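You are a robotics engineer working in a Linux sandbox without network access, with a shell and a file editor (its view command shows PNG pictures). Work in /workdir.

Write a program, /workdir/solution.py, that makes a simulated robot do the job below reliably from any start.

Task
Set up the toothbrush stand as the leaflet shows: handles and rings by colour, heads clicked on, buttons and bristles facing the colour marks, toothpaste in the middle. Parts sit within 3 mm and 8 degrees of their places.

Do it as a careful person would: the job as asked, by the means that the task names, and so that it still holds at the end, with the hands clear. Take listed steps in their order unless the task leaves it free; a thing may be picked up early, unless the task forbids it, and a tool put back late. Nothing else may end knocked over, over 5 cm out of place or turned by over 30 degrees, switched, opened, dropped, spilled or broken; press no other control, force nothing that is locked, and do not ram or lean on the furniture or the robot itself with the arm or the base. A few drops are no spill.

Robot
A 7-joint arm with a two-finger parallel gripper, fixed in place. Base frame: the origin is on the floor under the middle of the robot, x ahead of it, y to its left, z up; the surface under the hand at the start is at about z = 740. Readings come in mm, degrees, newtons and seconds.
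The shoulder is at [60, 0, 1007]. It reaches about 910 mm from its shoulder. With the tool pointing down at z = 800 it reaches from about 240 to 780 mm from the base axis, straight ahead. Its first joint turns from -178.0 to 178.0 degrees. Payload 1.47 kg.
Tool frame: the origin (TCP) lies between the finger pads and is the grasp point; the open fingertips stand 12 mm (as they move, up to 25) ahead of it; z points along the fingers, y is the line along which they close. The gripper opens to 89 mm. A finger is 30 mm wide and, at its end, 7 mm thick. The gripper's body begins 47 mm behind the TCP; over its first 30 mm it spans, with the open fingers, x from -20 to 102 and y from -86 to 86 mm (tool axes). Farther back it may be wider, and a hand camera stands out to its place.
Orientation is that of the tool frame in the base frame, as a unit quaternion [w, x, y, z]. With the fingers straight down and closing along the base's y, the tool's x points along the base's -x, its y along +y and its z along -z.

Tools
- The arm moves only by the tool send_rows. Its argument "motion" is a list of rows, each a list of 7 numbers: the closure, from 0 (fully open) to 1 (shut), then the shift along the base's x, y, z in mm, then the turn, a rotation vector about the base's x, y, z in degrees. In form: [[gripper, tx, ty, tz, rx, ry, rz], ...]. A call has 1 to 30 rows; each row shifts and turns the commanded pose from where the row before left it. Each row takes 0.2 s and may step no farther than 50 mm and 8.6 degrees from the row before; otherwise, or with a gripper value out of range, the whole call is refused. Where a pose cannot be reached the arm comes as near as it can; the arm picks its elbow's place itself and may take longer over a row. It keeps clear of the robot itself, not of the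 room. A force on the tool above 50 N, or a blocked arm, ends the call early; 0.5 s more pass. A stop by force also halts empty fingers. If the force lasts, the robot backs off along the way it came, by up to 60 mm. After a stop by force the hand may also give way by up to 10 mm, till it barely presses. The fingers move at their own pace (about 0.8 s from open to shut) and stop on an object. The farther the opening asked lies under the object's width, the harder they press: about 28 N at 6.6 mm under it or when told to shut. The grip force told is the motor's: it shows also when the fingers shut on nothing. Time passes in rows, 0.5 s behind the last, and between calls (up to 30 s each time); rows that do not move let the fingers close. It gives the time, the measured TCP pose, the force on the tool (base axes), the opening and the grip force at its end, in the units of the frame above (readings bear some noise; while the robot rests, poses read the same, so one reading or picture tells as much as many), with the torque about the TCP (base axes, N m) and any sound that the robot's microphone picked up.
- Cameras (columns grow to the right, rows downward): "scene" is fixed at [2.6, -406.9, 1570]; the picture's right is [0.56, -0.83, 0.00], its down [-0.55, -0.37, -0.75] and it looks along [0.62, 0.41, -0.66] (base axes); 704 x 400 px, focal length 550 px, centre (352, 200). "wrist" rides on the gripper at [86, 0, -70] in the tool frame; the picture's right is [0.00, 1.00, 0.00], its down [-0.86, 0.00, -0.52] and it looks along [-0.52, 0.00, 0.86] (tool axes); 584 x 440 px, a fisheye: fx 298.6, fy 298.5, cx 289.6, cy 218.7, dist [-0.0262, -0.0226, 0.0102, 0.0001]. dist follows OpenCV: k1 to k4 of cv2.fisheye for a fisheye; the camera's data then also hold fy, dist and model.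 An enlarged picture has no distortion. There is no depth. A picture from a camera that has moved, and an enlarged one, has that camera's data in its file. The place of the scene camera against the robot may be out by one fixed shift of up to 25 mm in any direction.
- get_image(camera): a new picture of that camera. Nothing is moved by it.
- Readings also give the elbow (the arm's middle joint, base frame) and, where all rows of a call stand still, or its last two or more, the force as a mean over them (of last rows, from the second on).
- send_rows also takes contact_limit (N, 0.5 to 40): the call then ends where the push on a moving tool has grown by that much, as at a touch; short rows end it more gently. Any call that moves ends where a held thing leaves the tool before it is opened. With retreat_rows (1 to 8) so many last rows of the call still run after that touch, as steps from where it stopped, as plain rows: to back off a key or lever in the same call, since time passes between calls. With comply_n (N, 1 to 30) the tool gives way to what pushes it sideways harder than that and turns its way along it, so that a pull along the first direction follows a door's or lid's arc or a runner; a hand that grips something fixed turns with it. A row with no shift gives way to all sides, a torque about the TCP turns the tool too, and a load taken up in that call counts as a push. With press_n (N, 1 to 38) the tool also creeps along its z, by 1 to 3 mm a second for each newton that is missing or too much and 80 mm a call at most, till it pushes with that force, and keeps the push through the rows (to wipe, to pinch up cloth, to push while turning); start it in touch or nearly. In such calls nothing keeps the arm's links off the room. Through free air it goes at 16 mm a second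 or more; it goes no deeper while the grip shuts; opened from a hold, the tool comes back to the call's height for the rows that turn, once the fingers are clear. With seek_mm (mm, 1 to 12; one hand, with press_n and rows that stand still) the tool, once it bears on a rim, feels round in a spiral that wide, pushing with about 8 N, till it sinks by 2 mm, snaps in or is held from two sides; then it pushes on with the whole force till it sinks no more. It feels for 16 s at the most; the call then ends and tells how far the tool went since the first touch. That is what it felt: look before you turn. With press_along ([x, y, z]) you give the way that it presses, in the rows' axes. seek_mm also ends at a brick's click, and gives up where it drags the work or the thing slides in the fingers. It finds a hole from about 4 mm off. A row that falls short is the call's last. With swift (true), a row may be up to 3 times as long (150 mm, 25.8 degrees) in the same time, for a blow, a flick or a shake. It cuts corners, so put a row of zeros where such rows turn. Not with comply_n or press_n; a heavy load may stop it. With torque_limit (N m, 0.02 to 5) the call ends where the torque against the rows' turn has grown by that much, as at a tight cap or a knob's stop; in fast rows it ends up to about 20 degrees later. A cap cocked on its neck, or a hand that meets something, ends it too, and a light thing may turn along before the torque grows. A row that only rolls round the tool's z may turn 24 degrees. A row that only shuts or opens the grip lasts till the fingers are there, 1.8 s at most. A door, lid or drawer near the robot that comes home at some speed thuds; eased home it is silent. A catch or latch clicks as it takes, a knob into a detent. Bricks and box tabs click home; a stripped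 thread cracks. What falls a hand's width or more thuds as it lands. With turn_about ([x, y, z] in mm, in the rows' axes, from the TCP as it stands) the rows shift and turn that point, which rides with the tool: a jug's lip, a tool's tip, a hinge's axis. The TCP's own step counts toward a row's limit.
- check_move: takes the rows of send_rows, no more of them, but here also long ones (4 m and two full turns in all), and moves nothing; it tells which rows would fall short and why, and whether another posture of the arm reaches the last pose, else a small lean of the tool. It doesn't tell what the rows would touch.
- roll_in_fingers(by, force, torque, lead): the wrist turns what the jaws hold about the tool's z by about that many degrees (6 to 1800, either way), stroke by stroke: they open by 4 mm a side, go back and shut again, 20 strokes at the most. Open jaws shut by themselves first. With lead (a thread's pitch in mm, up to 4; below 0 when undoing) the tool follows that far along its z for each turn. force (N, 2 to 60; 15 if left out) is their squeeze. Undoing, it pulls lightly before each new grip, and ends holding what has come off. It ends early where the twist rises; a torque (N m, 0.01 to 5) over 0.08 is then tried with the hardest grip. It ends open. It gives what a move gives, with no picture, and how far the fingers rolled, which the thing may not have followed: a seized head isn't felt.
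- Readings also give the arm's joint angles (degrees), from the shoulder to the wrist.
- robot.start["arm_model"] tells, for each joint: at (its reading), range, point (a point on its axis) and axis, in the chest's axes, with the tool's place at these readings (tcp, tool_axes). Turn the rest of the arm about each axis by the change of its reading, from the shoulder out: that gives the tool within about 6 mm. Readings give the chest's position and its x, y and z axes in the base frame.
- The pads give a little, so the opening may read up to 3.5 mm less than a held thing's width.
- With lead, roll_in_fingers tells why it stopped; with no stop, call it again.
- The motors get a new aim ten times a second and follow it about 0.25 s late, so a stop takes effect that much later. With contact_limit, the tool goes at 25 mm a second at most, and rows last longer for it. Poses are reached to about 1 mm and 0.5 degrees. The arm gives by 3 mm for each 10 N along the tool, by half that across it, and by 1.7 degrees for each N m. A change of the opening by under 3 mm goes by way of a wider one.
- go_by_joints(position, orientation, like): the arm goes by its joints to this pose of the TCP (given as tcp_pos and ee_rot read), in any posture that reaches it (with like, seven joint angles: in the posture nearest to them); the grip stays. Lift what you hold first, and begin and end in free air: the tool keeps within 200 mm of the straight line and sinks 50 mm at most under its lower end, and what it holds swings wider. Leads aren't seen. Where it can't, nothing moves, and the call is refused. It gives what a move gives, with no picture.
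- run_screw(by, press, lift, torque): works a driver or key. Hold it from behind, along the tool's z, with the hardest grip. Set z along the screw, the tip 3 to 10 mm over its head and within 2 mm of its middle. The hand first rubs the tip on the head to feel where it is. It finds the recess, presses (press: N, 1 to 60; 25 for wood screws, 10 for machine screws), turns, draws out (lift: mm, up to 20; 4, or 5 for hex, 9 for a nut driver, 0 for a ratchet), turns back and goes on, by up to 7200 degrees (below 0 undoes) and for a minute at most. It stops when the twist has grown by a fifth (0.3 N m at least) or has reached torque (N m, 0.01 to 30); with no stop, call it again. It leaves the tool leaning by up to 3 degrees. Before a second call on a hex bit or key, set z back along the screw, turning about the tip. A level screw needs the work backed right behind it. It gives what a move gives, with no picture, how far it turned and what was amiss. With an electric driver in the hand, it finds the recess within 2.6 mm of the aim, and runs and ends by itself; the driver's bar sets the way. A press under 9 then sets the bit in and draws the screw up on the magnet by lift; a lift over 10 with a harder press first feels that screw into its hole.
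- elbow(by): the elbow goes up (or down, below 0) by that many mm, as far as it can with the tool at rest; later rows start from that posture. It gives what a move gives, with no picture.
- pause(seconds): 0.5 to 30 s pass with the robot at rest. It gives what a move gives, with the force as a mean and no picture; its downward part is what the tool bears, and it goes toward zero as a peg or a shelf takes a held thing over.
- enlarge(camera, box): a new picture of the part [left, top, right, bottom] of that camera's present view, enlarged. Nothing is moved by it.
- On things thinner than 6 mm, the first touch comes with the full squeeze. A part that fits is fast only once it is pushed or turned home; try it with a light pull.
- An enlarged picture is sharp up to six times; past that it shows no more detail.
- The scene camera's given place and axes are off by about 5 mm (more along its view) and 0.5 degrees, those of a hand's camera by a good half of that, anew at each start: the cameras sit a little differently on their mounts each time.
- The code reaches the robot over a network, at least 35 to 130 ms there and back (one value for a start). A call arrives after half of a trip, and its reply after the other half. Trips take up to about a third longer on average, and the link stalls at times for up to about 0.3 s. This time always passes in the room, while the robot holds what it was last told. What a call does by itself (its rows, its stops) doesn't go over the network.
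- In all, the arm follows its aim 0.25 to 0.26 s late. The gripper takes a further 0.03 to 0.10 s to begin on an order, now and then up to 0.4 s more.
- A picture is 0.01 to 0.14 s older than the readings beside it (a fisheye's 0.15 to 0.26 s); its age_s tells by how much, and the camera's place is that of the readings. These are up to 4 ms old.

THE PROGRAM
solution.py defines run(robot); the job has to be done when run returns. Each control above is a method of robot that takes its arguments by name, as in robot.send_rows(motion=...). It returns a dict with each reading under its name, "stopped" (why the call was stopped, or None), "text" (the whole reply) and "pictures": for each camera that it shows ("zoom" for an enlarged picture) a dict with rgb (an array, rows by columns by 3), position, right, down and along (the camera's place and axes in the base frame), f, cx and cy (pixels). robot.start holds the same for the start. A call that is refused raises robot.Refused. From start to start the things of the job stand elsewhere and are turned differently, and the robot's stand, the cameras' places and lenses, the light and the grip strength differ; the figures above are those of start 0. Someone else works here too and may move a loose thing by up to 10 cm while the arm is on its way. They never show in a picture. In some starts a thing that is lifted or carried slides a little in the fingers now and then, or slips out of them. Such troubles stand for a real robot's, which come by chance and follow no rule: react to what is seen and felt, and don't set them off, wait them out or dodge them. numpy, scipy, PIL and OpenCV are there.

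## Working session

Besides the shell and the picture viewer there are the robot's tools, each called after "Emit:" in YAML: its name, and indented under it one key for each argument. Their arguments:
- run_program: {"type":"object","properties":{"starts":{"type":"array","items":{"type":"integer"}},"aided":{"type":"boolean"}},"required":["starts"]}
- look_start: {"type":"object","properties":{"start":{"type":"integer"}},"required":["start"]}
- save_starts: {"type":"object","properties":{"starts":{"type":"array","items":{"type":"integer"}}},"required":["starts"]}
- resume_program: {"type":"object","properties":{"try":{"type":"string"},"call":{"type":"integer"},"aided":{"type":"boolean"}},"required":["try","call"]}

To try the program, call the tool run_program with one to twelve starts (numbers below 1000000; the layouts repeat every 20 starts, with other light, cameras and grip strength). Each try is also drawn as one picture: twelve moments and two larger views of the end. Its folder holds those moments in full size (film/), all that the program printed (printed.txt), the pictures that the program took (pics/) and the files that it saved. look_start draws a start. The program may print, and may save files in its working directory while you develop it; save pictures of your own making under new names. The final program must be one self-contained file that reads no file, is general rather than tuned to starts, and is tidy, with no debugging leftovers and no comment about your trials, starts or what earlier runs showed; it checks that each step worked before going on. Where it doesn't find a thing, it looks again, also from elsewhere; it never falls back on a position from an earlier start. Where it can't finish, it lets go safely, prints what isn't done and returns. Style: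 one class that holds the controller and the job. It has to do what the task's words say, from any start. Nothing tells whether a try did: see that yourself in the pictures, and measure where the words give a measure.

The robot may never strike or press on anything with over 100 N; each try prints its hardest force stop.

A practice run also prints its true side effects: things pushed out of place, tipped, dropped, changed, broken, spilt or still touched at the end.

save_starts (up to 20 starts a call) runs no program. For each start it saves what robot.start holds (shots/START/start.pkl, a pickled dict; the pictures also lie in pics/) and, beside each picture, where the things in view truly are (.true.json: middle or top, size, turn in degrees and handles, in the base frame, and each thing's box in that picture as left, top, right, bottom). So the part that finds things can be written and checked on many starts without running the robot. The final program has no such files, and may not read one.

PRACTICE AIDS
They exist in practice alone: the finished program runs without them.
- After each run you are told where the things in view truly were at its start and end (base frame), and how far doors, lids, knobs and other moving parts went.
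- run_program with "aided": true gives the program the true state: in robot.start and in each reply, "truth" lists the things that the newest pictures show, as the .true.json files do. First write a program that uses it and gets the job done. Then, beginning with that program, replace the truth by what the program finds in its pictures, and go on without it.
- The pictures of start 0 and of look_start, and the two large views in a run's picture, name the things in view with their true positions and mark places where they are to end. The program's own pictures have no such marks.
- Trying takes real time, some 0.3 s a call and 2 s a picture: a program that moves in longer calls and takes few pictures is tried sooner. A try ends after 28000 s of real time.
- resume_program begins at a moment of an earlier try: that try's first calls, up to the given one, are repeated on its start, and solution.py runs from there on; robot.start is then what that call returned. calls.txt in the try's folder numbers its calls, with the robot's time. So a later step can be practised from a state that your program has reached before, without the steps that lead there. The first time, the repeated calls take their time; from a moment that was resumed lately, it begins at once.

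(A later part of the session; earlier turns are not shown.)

Emit:
run_program:
  starts: [110,111,112,113,114,115]

```text
start 110: the program ran to its end; ended at 1089 s after 705 calls; force stops 0; side effects: none; picture: runs/028_start110/film.png
truly, at the start (base frame, mm): toothbrush stand middle [749.0, 78.0, 766.0], turned -159.0 degrees; toothpaste dispenser middle [684.0, -398.0, 811.0], turned -141.0 degrees; red toothbrush handle middle [615.0, 360.0, 824.0], turned -54.0 degrees; red ring middle [654.0, -92.0, 744.0], turned 148.0 degrees; teal toothbrush handle middle [491.0, 235.0, 824.0], turned -142.0 degrees; teal ring middle [538.0, -79.0, 744.0], turned -97.0 degrees; purple toothbrush handle middle [811.0, 294.0, 824.0], turned -113.0 degrees; purple ring middle [559.0, -161.0, 744.0], turned -90.0 degrees; orange toothbrush handle middle [748.0, 272.0, 824.0], turned -65.0 degrees; orange ring middle [523.0, 48.0, 744.0], turned -81.0 degrees; brush head middle [717.0, -125.0, 786.0], turned -93.0 degrees; brush head middle [715.0, -171.0, 786.0], turned -93.0 degrees; brush head middle [713.0, -217.0, 786.0], turned -93.0 degrees; brush head middle [711.0, -263.0, 786.0], turned -93.0 degrees; brush head rack middle [716.0, -194.0, 751.0], turned -93.0 degrees
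truly, at the end (base frame, mm): toothbrush stand middle [749.0, 78.0, 766.0], turned -159.0 degrees; toothpaste dispenser middle [748.0, 77.0, 833.0], turned -139.0 degrees; red toothbrush handle middle [869.0, 122.0, 846.0], turned -160.0 degrees; red ring middle [869.0, 123.0, 906.0], turned 124.0 degrees; teal toothbrush handle middle [811.0, 101.0, 846.0], turned -160.0 degrees; teal ring middle [811.0, 101.0, 906.0], turned -129.0 degrees; purple toothbrush handle middle [687.0, 55.0, 846.0], turned -162.0 degrees; purple ring middle [687.0, 56.0, 906.0], turned -93.0 degrees; orange toothbrush handle middle [629.0, 33.0, 846.0], turned -161.0 degrees; orange ring middle [629.0, 33.0, 906.0], turned -57.0 degrees; brush head middle [868.0, 124.0, 947.0], turned -160.0 degrees; brush head middle [629.0, 35.0, 947.0], turned -158.0 degrees; brush head middle [687.0, 57.0, 947.0], turned -159.0 degrees; brush head middle [811.0, 102.0, 947.0], turned -160.0 degrees
The stand is set up.

start 111: the program ran to its end; ended at 1067 s after 661 calls; force stops 0; side effects: none; picture: runs/028_start111/film.png
truly, at the start (base frame, mm): toothbrush stand middle [752.0, 35.0, 766.0], turned 87.0 degrees; toothpaste dispenser middle [620.0, -134.0, 811.0], turned -50.0 degrees; red toothbrush handle middle [524.0, 340.0, 824.0], turned -95.0 degrees; red ring middle [484.0, -313.0, 744.0], turned 97.0 degrees; teal toothbrush handle middle [633.0, 147.0, 824.0], turned -90.0 degrees; teal ring middle [520.0, -26.0, 744.0], turned 91.0 degrees; purple toothbrush handle middle [598.0, 336.0, 824.0], turned -103.0 degrees; purple ring middle [446.0, -194.0, 744.0], turned 77.0 degrees; orange toothbrush handle middle [607.0, 98.0, 824.0], turned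 -87.0 degrees; orange ring middle [501.0, -216.0, 744.0], turned 154.0 degrees; brush head middle [699.0, -250.0, 786.0], turned -111.0 degrees; brush head middle [682.0, -293.0, 786.0], turned -111.0 degrees; brush head middle [666.0, -336.0, 786.0], turned -111.0 degrees; brush head middle [650.0, -379.0, 786.0], turned -111.0 degrees
truly, at the end (base frame, mm): toothbrush stand middle [752.0, 35.0, 766.0], turned 87.0 degrees; toothpaste dispenser middle [752.0, 36.0, 833.0], turned -88.0 degrees; red toothbrush handle middle [747.0, -92.0, 846.0], turned 87.0 degrees; red ring middle [746.0, -92.0, 906.0], turned 92.0 degrees; teal toothbrush handle middle [749.0, -31.0, 846.0], turned 87.0 degrees; teal ring middle [748.0, -31.0, 906.0], turned 115.0 degrees; purple toothbrush handle middle [756.0, 101.0, 846.0], turned 88.0 degrees; purple ring middle [756.0, 101.0, 906.0], turned 63.0 degrees; orange toothbrush handle middle [757.0, 164.0, 846.0], turned 87.0 degrees; orange ring middle [757.0, 164.0, 906.0], turned 160.0 degrees; brush head middle [758.0, 164.0, 947.0], turned 88.0 degrees; brush head middle [757.0, 101.0, 947.0], turned 87.0 degrees; brush head middle [748.0, -92.0, 947.0], turned 87.0 degrees; brush head middle [751.0, -31.0, 947.0], turned 87.0 degrees; brush head rack middle [677.0, -315.0, 751.0], turned -110.0 degrees
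The stand is set up.

start 112: the program ran to its end; ended at 1018 s after 636 calls; force stops 0; side effects: none; picture: runs/028_start112/film.png
truly, at the start (base frame, mm): toothbrush stand middle [661.0, 3.0, 766.0], turned 179.0 degrees; toothpaste dispenser middle [770.0, -297.0, 811.0], turned 86.0 degrees; red toothbrush handle middle [733.0, 136.0, 824.0], turned -63.0 degrees; red ring middle [583.0, -437.0, 744.0], turned -41.0 degrees; teal toothbrush handle middle [551.0, 185.0, 824.0], turned -90.0 degrees; teal ring middle [551.0, -289.0, 744.0], turned -43.0 degrees; purple toothbrush handle middle [701.0, 225.0, 824.0], turned -126.0 degrees; purple ring middle [588.0, -247.0, 744.0], turned 164.0 degrees; orange toothbrush handle middle [631.0, 163.0, 824.0], turned -112.0 degrees; orange ring middle [659.0, -133.0, 744.0], turned -117.0 degrees; brush head middle [649.0, -281.0, 786.0], turned -70.0 degrees; brush head middle [665.0, -324.0, 786.0], turned -70.0 degrees; brush head middle [681.0, -367.0, 786.0], turned -70.0 degrees; brush head middle [697.0, -410.0, 786.0], turned -70.0 degrees; brush head rack middle [674.0, -345.0, 751.0], turned -70.0 degrees
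truly, at the end (base frame, mm): toothbrush stand middle [661.0, 3.0, 766.0], turned 179.0 degrees; toothpaste dispenser middle [660.0, 3.0, 833.0], turned 64.0 degrees; red toothbrush handle middle [789.0, 2.0, 846.0], turned 178.0 degrees; red ring middle [789.0, 2.0, 906.0], turned -40.0 degrees; teal toothbrush handle middle [726.0, 2.0, 846.0], turned -178.0 degrees; teal ring middle [725.0, 2.0, 906.0], turned -40.0 degrees; purple toothbrush handle middle [596.0, 3.0, 846.0], turned 180.0 degrees; purple ring middle [595.0, 3.0, 906.0], turned 169.0 degrees; orange toothbrush handle middle [532.0, 4.0, 846.0], turned -179.0 degrees; orange ring middle [531.0, 4.0, 906.0], turned -119.0 degrees; brush head middle [789.0, 4.0, 947.0], turned 180.0 degrees; brush head middle [726.0, 3.0, 947.0], turned 180.0 degrees; brush head middle [596.0, 5.0, 947.0], turned 180.0 degrees; brush head middle [532.0, 6.0, 947.0], turned 180.0 degrees
The stand is set up.

start 113: the program ran to its end; ended at 956 s after 586 calls; force stops 0; side effects: none; picture: runs/028_start113/film.png
truly, at the start (base frame, mm): toothbrush stand middle [693.0, -2.0, 766.0], turned 76.0 degrees; toothpaste dispenser middle [758.0, -281.0, 811.0], turned -65.0 degrees; red toothbrush handle middle [731.0, 261.0, 824.0], turned -48.0 degrees; red ring middle [514.0, -236.0, 744.0], turned 84.0 degrees; teal toothbrush handle middle [471.0, 188.0, 824.0], turned -103.0 degrees; teal ring middle [564.0, -57.0, 744.0], turned 80.0 degrees; purple toothbrush handle middle [652.0, 287.0, 824.0], turned -135.0 degrees; purple ring middle [537.0, -134.0, 744.0], turned 88.0 degrees; orange toothbrush handle middle [571.0, 191.0, 824.0], turned -98.0 degrees; orange ring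 middle [459.0, 19.0, 744.0], turned -119.0 degrees; brush head middle [605.0, -247.0, 786.0], turned -73.0 degrees; brush head middle [618.0, -291.0, 786.0], turned -73.0 degrees; brush head middle [632.0, -335.0, 786.0], turned -73.0 degrees; brush head middle [645.0, -379.0, 786.0], turned -73.0 degrees; brush head rack middle [627.0, -312.0, 751.0], turned -73.0 degrees
truly, at the end (base frame, mm): toothbrush stand middle [693.0, -2.0, 766.0], turned 76.0 degrees; toothpaste dispenser middle [694.0, -3.0, 833.0], turned -80.0 degrees; red toothbrush handle middle [663.0, -126.0, 846.0], turned 76.0 degrees; red ring middle [663.0, -126.0, 906.0], turned 84.0 degrees; teal toothbrush handle middle [678.0, -66.0, 846.0], turned 76.0 degrees; teal ring middle [678.0, -66.0, 906.0], turned 90.0 degrees; purple toothbrush handle middle [709.0, 61.0, 846.0], turned 77.0 degrees; purple ring middle [709.0, 61.0, 906.0], turned 88.0 degrees; orange toothbrush handle middle [723.0, 121.0, 846.0], turned 76.0 degrees; orange ring middle [724.0, 121.0, 906.0], turned -149.0 degrees; brush head middle [725.0, 121.0, 947.0], turned 76.0 degrees; brush head middle [711.0, 61.0, 947.0], turned 76.0 degrees; brush head middle [680.0, -67.0, 947.0], turned 75.0 degrees; brush head middle [665.0, -127.0, 947.0], turned 76.0 degrees
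The stand is set up.

start 114: the program ran to its end; ended at 1098 s after 700 calls; force stops 0; side effects: none; picture: runs/028_start114/film.png
truly, at the start (base frame, mm): toothbrush stand middle [716.0, 85.0, 766.0], turned 173.0 degrees; toothpaste dispenser middle [444.0, -203.0, 811.0], turned -27.0 degrees; red toothbrush handle middle [620.0, 428.0, 824.0], turned -39.0 degrees; red ring middle [511.0, -276.0, 744.0], turned 156.0 degrees; teal toothbrush handle middle [488.0, 226.0, 824.0], turned -71.0 degrees; teal ring middle [599.0, -35.0, 744.0], turned -68.0 degrees; purple toothbrush handle middle [619.0, 340.0, 824.0], turned -139.0 degrees; purple ring middle [615.0, -195.0, 744.0], turned 13.0 degrees; orange toothbrush handle middle [670.0, 283.0, 824.0], turned -88.0 degrees; orange ring middle [651.0, -80.0, 744.0], turned -86.0 degrees; brush head middle [722.0, -198.0, 786.0], turned -83.0 degrees; brush head middle [727.0, -244.0, 786.0], turned -83.0 degrees; brush head middle [733.0, -290.0, 786.0], turned -83.0 degrees; brush head middle [739.0, -335.0, 786.0], turned -83.0 degrees; brush head rack middle [732.0, -267.0, 751.0], turned -83.0 degrees
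truly, at the end (base frame, mm): toothbrush stand middle [716.0, 85.0, 766.0], turned 173.0 degrees; toothpaste dispenser middle [716.0, 85.0, 833.0], turned 12.0 degrees; red toothbrush handle middle [844.0, 71.0, 846.0], turned 174.0 degrees; red ring middle [844.0, 71.0, 906.0], turned 65.0 degrees; teal toothbrush handle middle [782.0, 77.0, 846.0], turned 175.0 degrees; teal ring middle [782.0, 77.0, 906.0], turned -108.0 degrees; purple toothbrush handle middle [651.0, 93.0, 846.0], turned 174.0 degrees; purple ring middle [650.0, 93.0, 906.0], turned 12.0 degrees; orange toothbrush handle middle [589.0, 100.0, 846.0], turned 175.0 degrees; orange ring middle [590.0, 100.0, 906.0], turned -89.0 degrees; brush head middle [844.0, 73.0, 947.0], turned 173.0 degrees; brush head middle [782.0, 79.0, 947.0], turned 174.0 degrees; brush head middle [589.0, 102.0, 947.0], turned 174.0 degrees; brush head middle [651.0, 94.0, 947.0], turned 173.0 degrees; brush head rack middle [733.0, -269.0, 751.0], turned -82.0 degrees
Setback: the red ring slipped out of the fingers.
The stand is set up.

start 115: the program ran to its end; ended at 938 s after 567 calls; force stops 0; side effects: none; picture: runs/028_start115/film.png
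truly, at the start (base frame, mm): toothbrush stand middle [727.0, -7.0, 766.0], turned -12.0 degrees; toothpaste dispenser middle [496.0, -399.0, 811.0], turned 74.0 degrees; red toothbrush handle middle [725.0, 238.0, 824.0], turned -65.0 degrees; red ring middle [475.0, -239.0, 744.0], turned 160.0 degrees; teal toothbrush handle middle [503.0, 141.0, 824.0], turned -141.0 degrees; teal ring middle [481.0, -19.0, 744.0], turned 155.0 degrees; purple toothbrush handle middle [854.0, 299.0, 824.0], turned -127.0 degrees; purple ring middle [506.0, -193.0, 744.0], turned -76.0 degrees; orange toothbrush handle middle [609.0, 227.0, 824.0], turned -101.0 degrees; orange ring middle [579.0, -128.0, 744.0], turned -127.0 degrees; brush head middle [729.0, -171.0, 786.0], turned -118.0 degrees; brush head middle [707.0, -211.0, 786.0], turned -118.0 degrees; brush head middle [686.0, -252.0, 786.0], turned -118.0 degrees; brush head middle [665.0, -293.0, 786.0], turned -118.0 degrees
truly, at the end (base frame, mm): toothbrush stand middle [727.0, -7.0, 766.0], turned -12.0 degrees; toothpaste dispenser middle [727.0, -5.0, 833.0], turned 142.0 degrees; red toothbrush handle middle [602.0, 21.0, 846.0], turned -12.0 degrees; red ring middle [602.0, 21.0, 906.0], turned 158.0 degrees; teal toothbrush handle middle [662.0, 8.0, 846.0], turned -11.0 degrees; teal ring middle [662.0, 8.0, 906.0], turned 127.0 degrees; purple toothbrush handle middle [792.0, -20.0, 846.0], turned -12.0 degrees; purple ring middle [792.0, -20.0, 906.0], turned -84.0 degrees; orange toothbrush handle middle [852.0, -34.0, 846.0], turned -11.0 degrees; orange ring middle [852.0, -34.0, 906.0], turned -150.0 degrees; brush head middle [852.0, -35.0, 947.0], turned -13.0 degrees; brush head middle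 [791.0, -22.0, 947.0], turned -12.0 degrees; brush head middle [662.0, 6.0, 947.0], turned -12.0 degrees; brush head middle [602.0, 19.0, 947.0], turned -15.0 degrees; brush head rack middle [698.0, -233.0, 751.0], turned -118.0 degrees
The stand is set up.
```

View /workdir/runs/028_start114/film.png

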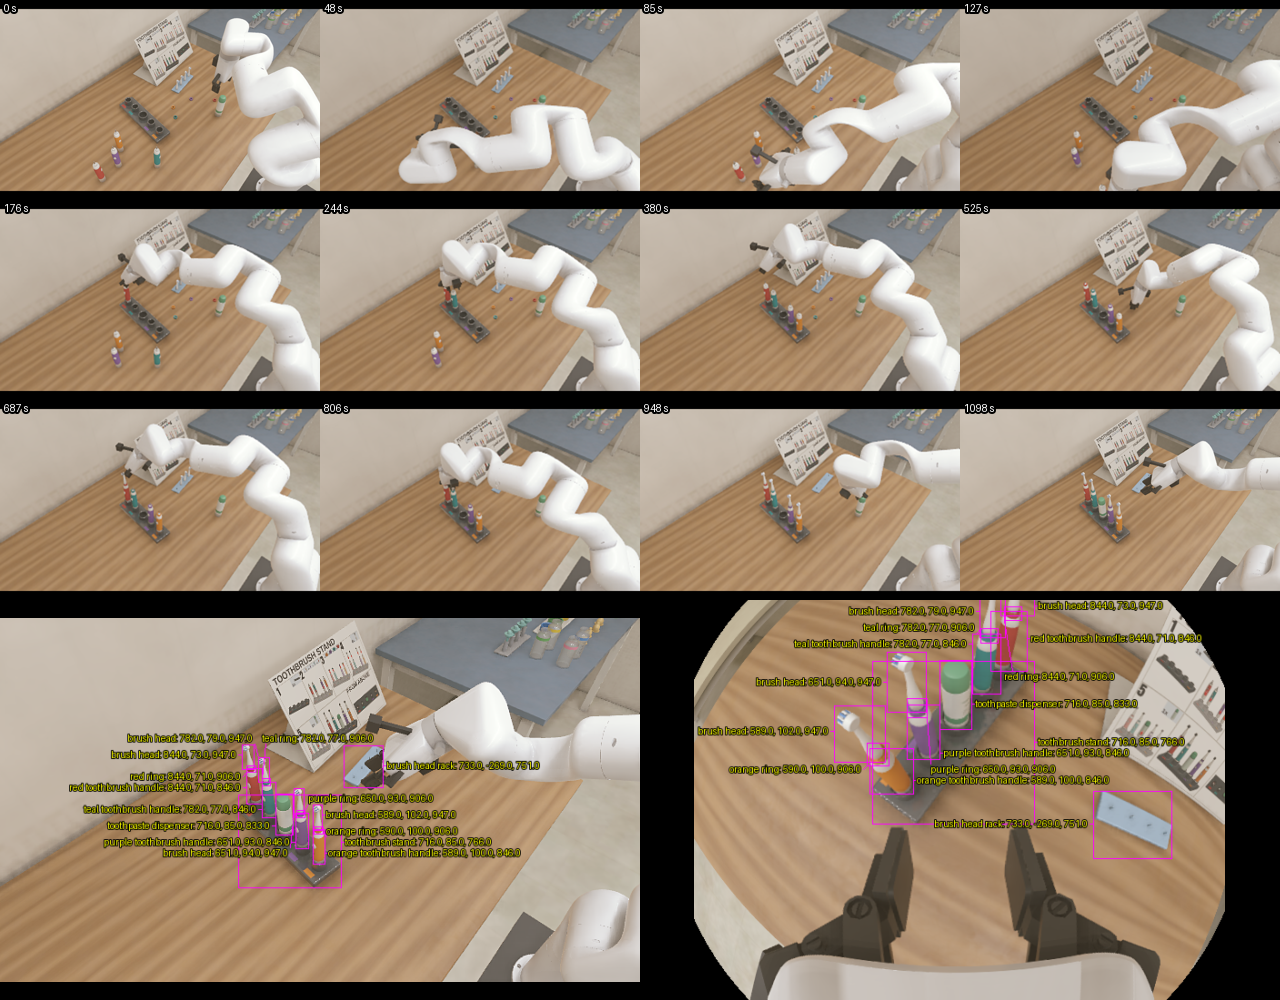

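```bash
cd /workdir; ls runs/028_start114 runs/028_start114/film; cat runs/028_start114/printed.txt; tail -3 runs/028_start114/calls.txt
```

```text
runs/028_start114:
calls.txt
film
film.png
pics
printed.txt
solution.py

runs/028_start114/film:
00_0s.png
01_48s.png
02_85s.png
03_127s.png
04_176s.png
05_244s.png
06_380s.png
07_525s.png
08_687s.png
09_806s.png
10_948s.png
11_1098s.png
Setback: the red ring slipped out of the fingers.
The stand is set up.
698 1095.0 s enlarge
699 1097.2 s send_rows
700 1098.0 s elbow
```

Emit:
run_program:
  starts: [116,117,118,119,120,121]

```text
start 116: the program ran to its end; ended at 976 s after 607 calls; force stops 0; side effects: none; picture: runs/029_start116/film.png
truly, at the start (base frame, mm): toothbrush stand middle [698.0, 45.0, 766.0], turned 49.0 degrees; toothpaste dispenser middle [488.0, -258.0, 811.0], turned -104.0 degrees; red toothbrush handle middle [586.0, 322.0, 824.0], turned -40.0 degrees; red ring middle [584.0, -362.0, 744.0], turned -71.0 degrees; teal toothbrush handle middle [475.0, 215.0, 824.0], turned -144.0 degrees; teal ring middle [607.0, -189.0, 744.0], turned 163.0 degrees; purple toothbrush handle middle [642.0, 303.0, 824.0], turned -81.0 degrees; purple ring middle [545.0, -198.0, 744.0], turned 121.0 degrees; orange toothbrush handle middle [767.0, 233.0, 824.0], turned -87.0 degrees; orange ring middle [472.0, -137.0, 744.0], turned 76.0 degrees; brush head middle [666.0, -221.0, 786.0], turned -89.0 degrees; brush head middle [667.0, -267.0, 786.0], turned -89.0 degrees; brush head middle [668.0, -313.0, 786.0], turned -89.0 degrees; brush head middle [669.0, -359.0, 786.0], turned -89.0 degrees; brush head rack middle [669.0, -290.0, 751.0], turned -89.0 degrees
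truly, at the end (base frame, mm): toothbrush stand middle [698.0, 45.0, 766.0], turned 49.0 degrees; toothpaste dispenser middle [698.0, 45.0, 833.0], turned -58.0 degrees; red toothbrush handle middle [615.0, -52.0, 846.0], turned 48.0 degrees; red ring middle [615.0, -52.0, 906.0], turned -75.0 degrees; teal toothbrush handle middle [655.0, -5.0, 846.0], turned 49.0 degrees; teal ring middle [655.0, -5.0, 906.0], turned 162.0 degrees; purple toothbrush handle middle [741.0, 94.0, 846.0], turned 49.0 degrees; purple ring middle [741.0, 94.0, 906.0], turned 167.0 degrees; orange toothbrush handle middle [781.0, 141.0, 846.0], turned 50.0 degrees; orange ring middle [781.0, 141.0, 906.0], turned 67.0 degrees; brush head middle [782.0, 140.0, 947.0], turned 48.0 degrees; brush head middle [743.0, 93.0, 947.0], turned 48.0 degrees; brush head middle [656.0, -6.0, 947.0], turned 49.0 degrees; brush head middle [616.0, -53.0, 947.0], turned 50.0 degrees
The stand is set up.

start 117: the program ran to its end; ended at 923 s after 585 calls; force stops 0; side effects: none; picture: runs/029_start117/film.png
truly, at the start (base frame, mm): toothbrush stand middle [648.0, 47.0, 766.0], turned -164.0 degrees; toothpaste dispenser middle [860.0, -17.0, 811.0], turned -135.0 degrees; red toothbrush handle middle [599.0, 372.0, 824.0], turned -67.0 degrees; red ring middle [675.0, -336.0, 744.0], turned 107.0 degrees; teal toothbrush handle middle [564.0, 251.0, 824.0], turned -132.0 degrees; teal ring middle [537.0, -95.0, 744.0], turned 7.0 degrees; purple toothbrush handle middle [833.0, 288.0, 824.0], turned -126.0 degrees; purple ring middle [567.0, -323.0, 744.0], turned 164.0 degrees; orange toothbrush handle middle [756.0, 271.0, 824.0], turned -112.0 degrees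; orange ring middle [497.0, -143.0, 744.0], turned -82.0 degrees; brush head middle [649.0, -139.0, 786.0], turned -78.0 degrees; brush head middle [659.0, -184.0, 786.0], turned -78.0 degrees; brush head middle [669.0, -229.0, 786.0], turned -78.0 degrees; brush head middle [678.0, -274.0, 786.0], turned -78.0 degrees; brush head rack middle [665.0, -206.0, 751.0], turned -78.0 degrees
truly, at the end (base frame, mm): toothbrush stand middle [648.0, 47.0, 766.0], turned -164.0 degrees; toothpaste dispenser middle [649.0, 47.0, 833.0], turned 118.0 degrees; red toothbrush handle middle [771.0, 83.0, 846.0], turned -163.0 degrees; red ring middle [771.0, 84.0, 906.0], turned 107.0 degrees; teal toothbrush handle middle [712.0, 66.0, 846.0], turned -164.0 degrees; teal ring middle [712.0, 66.0, 906.0], turned 2.0 degrees; purple toothbrush handle middle [585.0, 29.0, 846.0], turned -163.0 degrees; purple ring middle [585.0, 28.0, 906.0], turned 160.0 degrees; orange toothbrush handle middle [526.0, 11.0, 846.0], turned -161.0 degrees; orange ring middle [526.0, 11.0, 906.0], turned -80.0 degrees; brush head middle [525.0, 13.0, 947.0], turned -165.0 degrees; brush head middle [585.0, 30.0, 947.0], turned -164.0 degrees; brush head middle [711.0, 68.0, 947.0], turned -164.0 degrees; brush head middle [770.0, 85.0, 947.0], turned -164.0 degrees
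Setback: the purple ring is no longer where it was.
The stand is set up.

start 118: the program ran to its end; ended at 1021 s after 651 calls; force stops 0; side effects: none; picture: runs/029_start118/film.png
truly, at the start (base frame, mm): toothbrush stand middle [755.0, -51.0, 766.0], turned 85.0 degrees; toothpaste dispenser middle [765.0, -291.0, 811.0], turned 38.0 degrees; red toothbrush handle middle [587.0, 245.0, 824.0], turned -90.0 degrees; red ring middle [459.0, -222.0, 744.0], turned -146.0 degrees; teal toothbrush handle middle [571.0, 80.0, 824.0], turned -97.0 degrees; teal ring middle [486.0, -159.0, 744.0], turned 164.0 degrees; purple toothbrush handle middle [736.0, 256.0, 824.0], turned -90.0 degrees; purple ring middle [486.0, -304.0, 744.0], turned 177.0 degrees; orange toothbrush handle middle [681.0, 233.0, 824.0], turned -44.0 degrees; orange ring middle [511.0, 38.0, 744.0], turned 169.0 degrees; brush head middle [603.0, -189.0, 786.0], turned -79.0 degrees; brush head middle [612.0, -234.0, 786.0], turned -79.0 degrees; brush head middle [620.0, -279.0, 786.0], turned -79.0 degrees; brush head middle [629.0, -324.0, 786.0], turned -79.0 degrees; brush head rack middle [618.0, -256.0, 751.0], turned -79.0 degrees
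truly, at the end (base frame, mm): toothbrush stand middle [755.0, -51.0, 766.0], turned 85.0 degrees; toothpaste dispenser middle [754.0, -51.0, 833.0], turned 28.0 degrees; red toothbrush handle middle [745.0, -179.0, 846.0], turned 86.0 degrees; red ring middle [745.0, -179.0, 906.0], turned -173.0 degrees; teal toothbrush handle middle [751.0, -117.0, 846.0], turned 85.0 degrees; teal ring middle [751.0, -118.0, 906.0], turned 146.0 degrees; purple toothbrush handle middle [761.0, 14.0, 846.0], turned 86.0 degrees; purple ring middle [761.0, 14.0, 906.0], turned 179.0 degrees; orange toothbrush handle middle [765.0, 77.0, 846.0], turned 87.0 degrees; orange ring middle [765.0, 76.0, 906.0], turned 114.0 degrees; brush head middle [767.0, 76.0, 947.0], turned 86.0 degrees; brush head middle [747.0, -179.0, 947.0], turned 86.0 degrees; brush head middle [762.0, 14.0, 947.0], turned 87.0 degrees; brush head middle [752.0, -117.0, 947.0], turned 85.0 degrees; brush head rack middle [619.0, -257.0, 751.0], turned -79.0 degrees
The stand is set up.

start 119: the program ran to its end; ended at 859 s after 586 calls; force stops 0; side effects: none; picture: runs/029_start119/film.png
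truly, at the start (base frame, mm): toothbrush stand middle [722.0, 3.0, 766.0], turned -89.0 degrees; toothpaste dispenser middle [624.0, 24.0, 811.0], turned -131.0 degrees; red toothbrush handle middle [618.0, 223.0, 824.0], turned -78.0 degrees; red ring middle [404.0, -222.0, 744.0], turned 92.0 degrees; teal toothbrush handle middle [552.0, 122.0, 824.0], turned -116.0 degrees; teal ring middle [528.0, -217.0, 744.0], turned -12.0 degrees; purple toothbrush handle middle [624.0, 303.0, 824.0], turned -128.0 degrees; purple ring middle [636.0, -156.0, 744.0], turned -22.0 degrees; orange toothbrush handle middle [624.0, 159.0, 824.0], turned -73.0 degrees; orange ring middle [489.0, 16.0, 744.0], turned -172.0 degrees; brush head middle [699.0, -202.0, 786.0], turned -87.0 degrees; brush head middle [701.0, -248.0, 786.0], turned -87.0 degrees; brush head middle [703.0, -294.0, 786.0], turned -87.0 degrees; brush head middle [705.0, -340.0, 786.0], turned -87.0 degrees; brush head rack middle [704.0, -271.0, 751.0], turned -87.0 degrees
truly, at the end (base frame, mm): toothbrush stand middle [722.0, 3.0, 766.0], turned -89.0 degrees; toothpaste dispenser middle [722.0, 4.0, 833.0], turned -91.0 degrees; red toothbrush handle middle [720.0, 132.0, 846.0], turned -90.0 degrees; red ring middle [721.0, 132.0, 906.0], turned 89.0 degrees; teal toothbrush handle middle [721.0, 70.0, 846.0], turned -89.0 degrees; teal ring middle [722.0, 70.0, 906.0], turned -10.0 degrees; purple toothbrush handle middle [723.0, -63.0, 846.0], turned -89.0 degrees; purple ring middle [723.0, -62.0, 906.0], turned -29.0 degrees; orange toothbrush handle middle [724.0, -124.0, 846.0], turned -90.0 degrees; orange ring middle [723.0, -124.0, 906.0], turned -153.0 degrees; brush head middle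 [719.0, 70.0, 947.0], turned -87.0 degrees; brush head middle [721.0, -63.0, 947.0], turned -90.0 degrees; brush head middle [719.0, 132.0, 947.0], turned -88.0 degrees; brush head middle [722.0, -124.0, 947.0], turned -90.0 degrees
Setback: the fingers missed the purple ring.
The stand is set up.

start 120: the program ran to its end; ended at 880 s after 569 calls; force stops 0; side effects: none; picture: runs/029_start120/film.png
truly, at the start (base frame, mm): toothbrush stand middle [666.0, 187.0, 766.0], turned -29.0 degrees; toothpaste dispenser middle [601.0, -242.0, 811.0], turned 50.0 degrees; red toothbrush handle middle [739.0, 458.0, 824.0], turned -73.0 degrees; red ring middle [538.0, -133.0, 744.0], turned 160.0 degrees; teal toothbrush handle middle [576.0, 412.0, 824.0], turned -91.0 degrees; teal ring middle [565.0, 38.0, 744.0], turned 109.0 degrees; purple toothbrush handle middle [607.0, 495.0, 824.0], turned -146.0 degrees; purple ring middle [606.0, -99.0, 744.0], turned 86.0 degrees; orange toothbrush handle middle [638.0, 369.0, 824.0], turned -89.0 degrees; orange ring middle [455.0, 88.0, 744.0], turned 97.0 degrees; brush head middle [717.0, 9.0, 786.0], turned -78.0 degrees; brush head middle [727.0, -36.0, 786.0], turned -78.0 degrees; brush head middle [737.0, -81.0, 786.0], turned -78.0 degrees; brush head middle [747.0, -126.0, 786.0], turned -78.0 degrees
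truly, at the end (base frame, mm): toothbrush stand middle [666.0, 187.0, 766.0], turned -29.0 degrees; toothpaste dispenser middle [666.0, 188.0, 833.0], turned 79.0 degrees; red toothbrush handle middle [554.0, 248.0, 846.0], turned -27.0 degrees; red ring middle [554.0, 248.0, 906.0], turned 159.0 degrees; teal toothbrush handle middle [608.0, 218.0, 846.0], turned -27.0 degrees; teal ring middle [609.0, 219.0, 906.0], turned 107.0 degrees; purple toothbrush handle middle [723.0, 155.0, 846.0], turned -29.0 degrees; purple ring middle [723.0, 155.0, 906.0], turned 86.0 degrees; orange toothbrush handle middle [778.0, 126.0, 846.0], turned -28.0 degrees; orange ring middle [778.0, 125.0, 906.0], turned 137.0 degrees; brush head middle [778.0, 124.0, 947.0], turned -28.0 degrees; brush head middle [723.0, 154.0, 947.0], turned -28.0 degrees; brush head middle [608.0, 217.0, 947.0], turned -28.0 degrees; brush head middle [553.0, 247.0, 947.0], turned -28.0 degrees; brush head rack middle [735.0, -58.0, 751.0], turned -78.0 degrees
The stand is set up.

start 121: the program ran to its end; ended at 977 s after 652 calls; force stops 0; side effects: none; picture: runs/029_start121/film.png
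truly, at the start (base frame, mm): toothbrush stand middle [739.0, 102.0, 766.0], turned -73.0 degrees; toothpaste dispenser middle [811.0, -263.0, 811.0], turned 148.0 degrees; red toothbrush handle middle [694.0, 489.0, 824.0], turned -49.0 degrees; red ring middle [446.0, -139.0, 744.0], turned -121.0 degrees; teal toothbrush handle middle [592.0, 276.0, 824.0], turned -97.0 degrees; teal ring middle [495.0, 27.0, 744.0], turned -66.0 degrees; purple toothbrush handle middle [704.0, 418.0, 824.0], turned -149.0 degrees; purple ring middle [437.0, -85.0, 744.0], turned -171.0 degrees; orange toothbrush handle middle [648.0, 315.0, 824.0], turned -56.0 degrees; orange ring middle [615.0, 56.0, 744.0], turned -41.0 degrees; brush head middle [661.0, -142.0, 786.0], turned -99.0 degrees; brush head middle [653.0, -187.0, 786.0], turned -99.0 degrees; brush head middle [646.0, -233.0, 786.0], turned -99.0 degrees; brush head middle [639.0, -278.0, 786.0], turned -99.0 degrees; brush head rack middle [651.0, -210.0, 751.0], turned -99.0 degrees
truly, at the end (base frame, mm): toothbrush stand middle [739.0, 102.0, 766.0], turned -73.0 degrees; toothpaste dispenser middle [738.0, 102.0, 833.0], turned 139.0 degrees; red toothbrush handle middle [702.0, 224.0, 846.0], turned -75.0 degrees; red ring middle [701.0, 224.0, 906.0], turned -128.0 degrees; teal toothbrush handle middle [720.0, 165.0, 846.0], turned -72.0 degrees; teal ring middle [721.0, 165.0, 906.0], turned -72.0 degrees; purple toothbrush handle middle [759.0, 39.0, 846.0], turned -73.0 degrees; purple ring middle [759.0, 39.0, 906.0], turned 140.0 degrees; orange toothbrush handle middle [776.0, -20.0, 846.0], turned -74.0 degrees; orange ring middle [776.0, -21.0, 906.0], turned -8.0 degrees; brush head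 middle [774.0, -21.0, 947.0], turned -73.0 degrees; brush head middle [757.0, 39.0, 947.0], turned -73.0 degrees; brush head middle [719.0, 165.0, 947.0], turned -73.0 degrees; brush head middle [700.0, 224.0, 947.0], turned -72.0 degrees
Setback: the paste slipped out of the fingers.
The stand is set up.
```

Emit:
run_program:
  starts: [122,123,124,125]

```text
start 122: the program ran to its end; ended at 861 s after 536 calls; force stops 0; side effects: none; picture: runs/030_start122/film.png
truly, at the start (base frame, mm): toothbrush stand middle [602.0, 97.0, 766.0], turned -2.0 degrees; toothpaste dispenser middle [534.0, -37.0, 811.0], turned 151.0 degrees; red toothbrush handle middle [499.0, 344.0, 824.0], turned -73.0 degrees; red ring middle [592.0, -248.0, 744.0], turned 87.0 degrees; teal toothbrush handle middle [484.0, 207.0, 824.0], turned -111.0 degrees; teal ring middle [465.0, -15.0, 744.0], turned 41.0 degrees; purple toothbrush handle middle [612.0, 386.0, 824.0], turned -104.0 degrees; purple ring middle [409.0, -78.0, 744.0], turned -103.0 degrees; orange toothbrush handle middle [808.0, 155.0, 824.0], turned -107.0 degrees; orange ring middle [607.0, -59.0, 744.0], turned -168.0 degrees; brush head middle [695.0, -192.0, 786.0], turned -61.0 degrees; brush head middle [717.0, -233.0, 786.0], turned -61.0 degrees; brush head middle [739.0, -273.0, 786.0], turned -61.0 degrees; brush head middle [761.0, -313.0, 786.0], turned -61.0 degrees
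truly, at the end (base frame, mm): toothbrush stand middle [602.0, 97.0, 766.0], turned -2.0 degrees; toothpaste dispenser middle [602.0, 98.0, 833.0], turned -177.0 degrees; red toothbrush handle middle [474.0, 102.0, 846.0], turned -1.0 degrees; red ring middle [474.0, 102.0, 906.0], turned 99.0 degrees; teal toothbrush handle middle [535.0, 99.0, 846.0], turned -4.0 degrees; teal ring middle [536.0, 99.0, 906.0], turned 64.0 degrees; purple toothbrush handle middle [667.0, 95.0, 846.0], turned -1.0 degrees; purple ring middle [668.0, 94.0, 906.0], turned -146.0 degrees; orange toothbrush handle middle [729.0, 93.0, 846.0], turned -2.0 degrees; orange ring middle [729.0, 93.0, 906.0], turned 159.0 degrees; brush head middle [729.0, 91.0, 947.0], turned -2.0 degrees; brush head middle [667.0, 93.0, 947.0], turned -2.0 degrees; brush head middle [535.0, 97.0, 947.0], turned -2.0 degrees; brush head middle [474.0, 100.0, 947.0], turned -2.0 degrees; brush head rack middle [729.0, -254.0, 751.0], turned -61.0 degrees
The stand is set up.

start 123: the program ran to its end; ended at 944 s after 623 calls; force stops 0; side effects: none; picture: runs/030_start123/film.png
truly, at the start (base frame, mm): toothbrush stand middle [744.0, 28.0, 766.0], turned -153.0 degrees; toothpaste dispenser middle [731.0, -140.0, 811.0], turned -158.0 degrees; red toothbrush handle middle [578.0, 261.0, 824.0], turned -64.0 degrees; red ring middle [477.0, -345.0, 744.0], turned -149.0 degrees; teal toothbrush handle middle [500.0, 143.0, 824.0], turned -101.0 degrees; teal ring middle [621.0, -201.0, 744.0], turned -100.0 degrees; purple toothbrush handle middle [579.0, 187.0, 824.0], turned -133.0 degrees; purple ring middle [551.0, -219.0, 744.0], turned 61.0 degrees; orange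 toothbrush handle middle [701.0, 222.0, 824.0], turned -85.0 degrees; orange ring middle [526.0, -163.0, 744.0], turned -52.0 degrees; brush head middle [653.0, -261.0, 786.0], turned -107.0 degrees; brush head middle [639.0, -305.0, 786.0], turned -107.0 degrees; brush head middle [626.0, -349.0, 786.0], turned -107.0 degrees; brush head middle [612.0, -393.0, 786.0], turned -107.0 degrees; brush head rack middle [634.0, -327.0, 751.0], turned -107.0 degrees
truly, at the end (base frame, mm): toothbrush stand middle [744.0, 28.0, 766.0], turned -153.0 degrees; toothpaste dispenser middle [743.0, 28.0, 833.0], turned 107.0 degrees; red toothbrush handle middle [859.0, 88.0, 846.0], turned -152.0 degrees; red ring middle [858.0, 88.0, 906.0], turned -159.0 degrees; teal toothbrush handle middle [802.0, 59.0, 846.0], turned -150.0 degrees; teal ring middle [802.0, 59.0, 906.0], turned -37.0 degrees; purple toothbrush handle middle [686.0, -2.0, 846.0], turned -153.0 degrees; purple ring middle [686.0, -2.0, 906.0], turned 59.0 degrees; orange toothbrush handle middle [631.0, -30.0, 846.0], turned -153.0 degrees; orange ring middle [631.0, -30.0, 906.0], turned -66.0 degrees; brush head middle [630.0, -29.0, 947.0], turned -152.0 degrees; brush head middle [685.0, -1.0, 947.0], turned -152.0 degrees; brush head middle [802.0, 61.0, 947.0], turned -153.0 degrees; brush head middle [858.0, 89.0, 947.0], turned -152.0 degrees
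The stand is set up.

start 124: the program ran to its end; ended at 1319 s after 817 calls; force stops 0; side effects: none; picture: runs/030_start124/film.png
truly, at the start (base frame, mm): toothbrush stand middle [651.0, -54.0, 766.0], turned -18.0 degrees; toothpaste dispenser middle [537.0, -211.0, 811.0], turned 137.0 degrees; red toothbrush handle middle [723.0, 113.0, 824.0], turned -56.0 degrees; red ring middle [484.0, -422.0, 744.0], turned -101.0 degrees; teal toothbrush handle middle [524.0, 94.0, 824.0], turned -129.0 degrees; teal ring middle [735.0, -319.0, 744.0], turned 69.0 degrees; purple toothbrush handle middle [846.0, 195.0, 824.0], turned -139.0 degrees; purple ring middle [432.0, -317.0, 744.0], turned -26.0 degrees; orange toothbrush handle middle [712.0, 177.0, 824.0], turned -58.0 degrees; orange ring middle [602.0, -237.0, 744.0], turned 91.0 degrees; brush head middle [618.0, -330.0, 786.0], turned -86.0 degrees; brush head middle [620.0, -376.0, 786.0], turned -86.0 degrees; brush head middle [623.0, -422.0, 786.0], turned -86.0 degrees; brush head middle [626.0, -468.0, 786.0], turned -86.0 degrees; brush head rack middle [623.0, -399.0, 751.0], turned -86.0 degrees
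truly, at the end (base frame, mm): toothbrush stand middle [651.0, -54.0, 766.0], turned -18.0 degrees; toothpaste dispenser middle [651.0, -55.0, 833.0], turned -179.0 degrees; red toothbrush handle middle [529.0, -14.0, 846.0], turned -19.0 degrees; red ring middle [530.0, -14.0, 906.0], turned -85.0 degrees; teal toothbrush handle middle [589.0, -34.0, 846.0], turned -18.0 degrees; teal ring middle [589.0, -34.0, 906.0], turned 71.0 degrees; purple toothbrush handle middle [714.0, -75.0, 846.0], turned -18.0 degrees; purple ring middle [713.0, -75.0, 906.0], turned -27.0 degrees; orange toothbrush handle middle [773.0, -94.0, 846.0], turned -19.0 degrees; orange ring middle [773.0, -94.0, 906.0], turned 19.0 degrees; brush head middle [564.0, -89.0, 747.0], turned 84.0 degrees; brush head middle [773.0, -96.0, 947.0], turned -18.0 degrees; brush head middle [713.0, -77.0, 947.0], turned -18.0 degrees; brush head middle [588.0, -36.0, 947.0], turned -20.0 degrees; brush head rack middle [624.0, -398.0, 751.0], turned -87.0 degrees
Setback: the head slipped out of the fingers.
Setback: the head can't be gripped where it is.
Setback: the head can't be gripped where it is.
Setback: the head can't be gripped where it is.
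Setback: the head can't be gripped where it is.
Setback: the head can't be gripped where it is.
Setback: the head can't be gripped where it is.
Setback: the head can't be gripped where it is.
Not done: red head.

start 125: the program ran to its end; ended at 854 s after 585 calls; force stops 0; side effects: none; picture: runs/030_start125/film.png
truly, at the start (base frame, mm): toothbrush stand middle [742.0, 113.0, 766.0], turned -77.0 degrees; toothpaste dispenser middle [530.0, -127.0, 811.0], turned -123.0 degrees; red toothbrush handle middle [580.0, 403.0, 824.0], turned -47.0 degrees; red ring middle [509.0, -248.0, 744.0], turned 8.0 degrees; teal toothbrush handle middle [478.0, 260.0, 824.0], turned -99.0 degrees; teal ring middle [480.0, 29.0, 744.0], turned 12.0 degrees; purple toothbrush handle middle [597.0, 346.0, 824.0], turned -114.0 degrees; purple ring middle [447.0, -110.0, 744.0], turned 58.0 degrees; orange toothbrush handle middle [664.0, 327.0, 824.0], turned -106.0 degrees; orange ring middle [552.0, 67.0, 744.0], turned -83.0 degrees; brush head middle [773.0, -147.0, 786.0], turned -115.0 degrees; brush head middle [753.0, -189.0, 786.0], turned -115.0 degrees; brush head middle [734.0, -230.0, 786.0], turned -115.0 degrees; brush head middle [714.0, -272.0, 786.0], turned -115.0 degrees
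truly, at the end (base frame, mm): toothbrush stand middle [742.0, 113.0, 766.0], turned -77.0 degrees; toothpaste dispenser middle [741.0, 113.0, 833.0], turned -143.0 degrees; red toothbrush handle middle [713.0, 238.0, 846.0], turned -77.0 degrees; red ring middle [713.0, 238.0, 906.0], turned 11.0 degrees; teal toothbrush handle middle [727.0, 178.0, 846.0], turned -74.0 degrees; teal ring middle [727.0, 179.0, 906.0], turned -19.0 degrees; purple toothbrush handle middle [757.0, 49.0, 846.0], turned -72.0 degrees; purple ring middle [758.0, 49.0, 906.0], turned 31.0 degrees; orange toothbrush handle middle [773.0, -11.0, 846.0], turned -76.0 degrees; orange ring middle [773.0, -10.0, 906.0], turned -43.0 degrees; brush head middle [771.0, -11.0, 947.0], turned -77.0 degrees; brush head middle [756.0, 49.0, 947.0], turned -78.0 degrees; brush head middle [725.0, 177.0, 947.0], turned -75.0 degrees; brush head middle [711.0, 237.0, 947.0], turned -76.0 degrees
The stand is set up.
```

Emit:
run_program:
  starts: [126,127,128,129]

```text
start 126: the program ran to its end; ended at 961 s after 654 calls; force stops 0; side effects: none; picture: runs/031_start126/film.png
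truly, at the start (base frame, mm): toothbrush stand middle [717.0, 96.0, 766.0], turned -121.0 degrees; toothpaste dispenser middle [574.0, -164.0, 811.0], turned 1.0 degrees; red toothbrush handle middle [604.0, 422.0, 824.0], turned -109.0 degrees; red ring middle [592.0, -276.0, 744.0], turned 6.0 degrees; teal toothbrush handle middle [531.0, 368.0, 824.0], turned -70.0 degrees; teal ring middle [512.0, -59.0, 744.0], turned 31.0 degrees; purple toothbrush handle middle [615.0, 352.0, 824.0], turned -84.0 degrees; purple ring middle [473.0, -111.0, 744.0], turned 144.0 degrees; orange toothbrush handle middle [718.0, 378.0, 824.0], turned -42.0 degrees; orange ring middle [566.0, -105.0, 744.0], turned 106.0 degrees; brush head middle [685.0, -107.0, 786.0], turned -94.0 degrees; brush head middle [682.0, -153.0, 786.0], turned -94.0 degrees; brush head middle [679.0, -199.0, 786.0], turned -94.0 degrees; brush head middle [676.0, -244.0, 786.0], turned -94.0 degrees
truly, at the end (base frame, mm): toothbrush stand middle [717.0, 96.0, 766.0], turned -121.0 degrees; toothpaste dispenser middle [718.0, 96.0, 833.0], turned 31.0 degrees; red toothbrush handle middle [782.0, 205.0, 846.0], turned -117.0 degrees; red ring middle [782.0, 206.0, 906.0], turned 17.0 degrees; teal toothbrush handle middle [751.0, 152.0, 846.0], turned -122.0 degrees; teal ring middle [751.0, 152.0, 906.0], turned 0.0 degrees; purple toothbrush handle middle [683.0, 40.0, 846.0], turned -120.0 degrees; purple ring middle [683.0, 40.0, 906.0], turned 113.0 degrees; orange toothbrush handle middle [652.0, -13.0, 846.0], turned -122.0 degrees; orange ring middle [652.0, -14.0, 906.0], turned 111.0 degrees; brush head middle [650.0, -12.0, 947.0], turned -122.0 degrees; brush head middle [682.0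, 41.0, 947.0], turned -122.0 degrees; brush head middle [749.0, 153.0, 947.0], turned -121.0 degrees; brush head middle [780.0, 206.0, 947.0], turned -120.0 degrees
Setback: the teal handle slipped out of the fingers.
Setback: the red ring slipped out of the fingers.
The stand is set up.

start 127: the program ran to its end; ended at 1074 s after 668 calls; force stops 0; side effects: none; picture: runs/031_start127/film.png
truly, at the start (base frame, mm): toothbrush stand middle [679.0, 72.0, 766.0], turned 177.0 degrees; toothpaste dispenser middle [804.0, -104.0, 811.0], turned 71.0 degrees; red toothbrush handle middle [546.0, 350.0, 824.0], turned -56.0 degrees; red ring middle [544.0, -299.0, 744.0], turned 15.0 degrees; teal toothbrush handle middle [566.0, 276.0, 824.0], turned -82.0 degrees; teal ring middle [566.0, -155.0, 744.0], turned -157.0 degrees; purple toothbrush handle middle [604.0, 336.0, 824.0], turned -107.0 degrees; purple ring middle [595.0, -215.0, 744.0], turned 111.0 degrees; orange toothbrush handle middle [767.0, 224.0, 824.0], turned -56.0 degrees; orange ring middle [523.0, -58.0, 744.0], turned -173.0 degrees; brush head middle [659.0, -92.0, 786.0], turned -72.0 degrees; brush head middle [673.0, -136.0, 786.0], turned -72.0 degrees; brush head middle [687.0, -179.0, 786.0], turned -72.0 degrees; brush head middle [702.0, -223.0, 786.0], turned -72.0 degrees; brush head rack middle [682.0, -157.0, 751.0], turned -72.0 degrees
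truly, at the end (base frame, mm): toothbrush stand middle [679.0, 72.0, 766.0], turned 177.0 degrees; toothpaste dispenser middle [680.0, 71.0, 833.0], turned 126.0 degrees; red toothbrush handle middle [807.0, 66.0, 846.0], turned 174.0 degrees; red ring middle [807.0, 66.0, 906.0], turned 7.0 degrees; teal toothbrush handle middle [745.0, 69.0, 846.0], turned 179.0 degrees; teal ring middle [745.0, 69.0, 906.0], turned -161.0 degrees; purple toothbrush handle middle [614.0, 75.0, 846.0], turned 177.0 degrees; purple ring middle [614.0, 75.0, 906.0], turned 107.0 degrees; orange toothbrush handle middle [551.0, 80.0, 846.0], turned -179.0 degrees; orange ring middle [551.0, 79.0, 906.0], turned -165.0 degrees; brush head middle [807.0, 68.0, 947.0], turned 177.0 degrees; brush head middle [551.0, 81.0, 947.0], turned 174.0 degrees; brush head middle [614.0, 77.0, 947.0], turned 177.0 degrees; brush head middle [745.0, 70.0, 947.0], turned 177.0 degrees; brush head rack middle [681.0, -157.0, 751.0], turned -73.0 degrees
The stand is set up.

start 128: the program ran to its end; ended at 1050 s after 673 calls; force stops 0; side effects: none; picture: runs/031_start128/film.png
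truly, at the start (base frame, mm): toothbrush stand middle [693.0, 56.0, 766.0], turned -40.0 degrees; toothpaste dispenser middle [724.0, -131.0, 811.0], turned 35.0 degrees; red toothbrush handle middle [640.0, 287.0, 824.0], turned -101.0 degrees; red ring middle [391.0, -227.0, 744.0], turned -46.0 degrees; teal toothbrush handle middle [483.0, 185.0, 824.0], turned -127.0 degrees; teal ring middle [670.0, -141.0, 744.0], turned -102.0 degrees; purple toothbrush handle middle [606.0, 238.0, 824.0], turned -111.0 degrees; purple ring middle [505.0, -238.0, 744.0], turned 15.0 degrees; orange toothbrush handle middle [775.0, 263.0, 824.0], turned -105.0 degrees; orange ring middle [603.0, -139.0, 744.0], turned 97.0 degrees; brush head middle [651.0, -249.0, 786.0], turned -97.0 degrees; brush head middle [645.0, -295.0, 786.0], turned -97.0 degrees; brush head middle [639.0, -340.0, 786.0], turned -97.0 degrees; brush head middle [633.0, -386.0, 786.0], turned -97.0 degrees; brush head rack middle [644.0, -318.0, 751.0], turned -97.0 degrees
truly, at the end (base frame, mm): toothbrush stand middle [693.0, 56.0, 766.0], turned -40.0 degrees; toothpaste dispenser middle [694.0, 56.0, 833.0], turned 49.0 degrees; red toothbrush handle middle [596.0, 140.0, 846.0], turned -41.0 degrees; red ring middle [597.0, 140.0, 906.0], turned -54.0 degrees; teal toothbrush handle middle [643.0, 100.0, 846.0], turned -40.0 degrees; teal ring middle [643.0, 100.0, 906.0], turned -86.0 degrees; purple toothbrush handle middle [744.0, 14.0, 846.0], turned -36.0 degrees; purple ring middle [744.0, 14.0, 906.0], turned 19.0 degrees; orange toothbrush handle middle [791.0, -27.0, 846.0], turned -39.0 degrees; orange ring middle [790.0, -27.0, 906.0], turned 89.0 degrees; brush head middle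 [790.0, -29.0, 947.0], turned -40.0 degrees; brush head middle [743.0, 13.0, 947.0], turned -40.0 degrees; brush head middle [595.0, 138.0, 947.0], turned -41.0 degrees; brush head middle [642.0, 99.0, 947.0], turned -41.0 degrees
Setback: the head slipped out of the fingers.
The stand is set up.

start 129: the program ran to its end; ended at 1176 s after 736 calls; force stops 0; side effects: none; picture: runs/031_start129/film.png
truly, at the start (base frame, mm): toothbrush stand middle [698.0, -33.0, 766.0], turned 110.0 degrees; toothpaste dispenser middle [746.0, -475.0, 811.0], turned 143.0 degrees; red toothbrush handle middle [728.0, 176.0, 824.0], turned -79.0 degrees; red ring middle [501.0, -393.0, 744.0], turned -97.0 degrees; teal toothbrush handle middle [469.0, 142.0, 824.0], turned -105.0 degrees; teal ring middle [555.0, -202.0, 744.0], turned -44.0 degrees; purple toothbrush handle middle [600.0, 278.0, 824.0], turned -123.0 degrees; purple ring middle [512.0, -246.0, 744.0], turned 102.0 degrees; orange toothbrush handle middle [657.0, 172.0, 824.0], turned -43.0 degrees; orange ring middle [538.0, -98.0, 744.0], turned -159.0 degrees; brush head middle [674.0, -290.0, 786.0], turned -91.0 degrees; brush head middle [674.0, -336.0, 786.0], turned -91.0 degrees; brush head middle [673.0, -382.0, 786.0], turned -91.0 degrees; brush head middle [672.0, -428.0, 786.0], turned -91.0 degrees
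truly, at the end (base frame, mm): toothbrush stand middle [699.0, -33.0, 766.0], turned 110.0 degrees; toothpaste dispenser middle [699.0, -33.0, 833.0], turned 176.0 degrees; red toothbrush handle middle [743.0, -153.0, 846.0], turned 110.0 degrees; red ring middle [742.0, -153.0, 906.0], turned -100.0 degrees; teal toothbrush handle middle [722.0, -95.0, 846.0], turned 112.0 degrees; teal ring middle [722.0, -95.0, 906.0], turned -47.0 degrees; purple toothbrush handle middle [676.0, 29.0, 846.0], turned 111.0 degrees; purple ring middle [676.0, 29.0, 906.0], turned 101.0 degrees; orange toothbrush handle middle [654.0, 87.0, 846.0], turned 111.0 degrees; orange ring middle [654.0, 87.0, 906.0], turned -165.0 degrees; brush head middle [744.0, -153.0, 947.0], turned 111.0 degrees; brush head middle [723.0, -94.0, 947.0], turned 110.0 degrees; brush head middle [678.0, 29.0, 947.0], turned 111.0 degrees; brush head middle [656.0, 87.0, 947.0], turned 111.0 degrees
The stand is set up.
```

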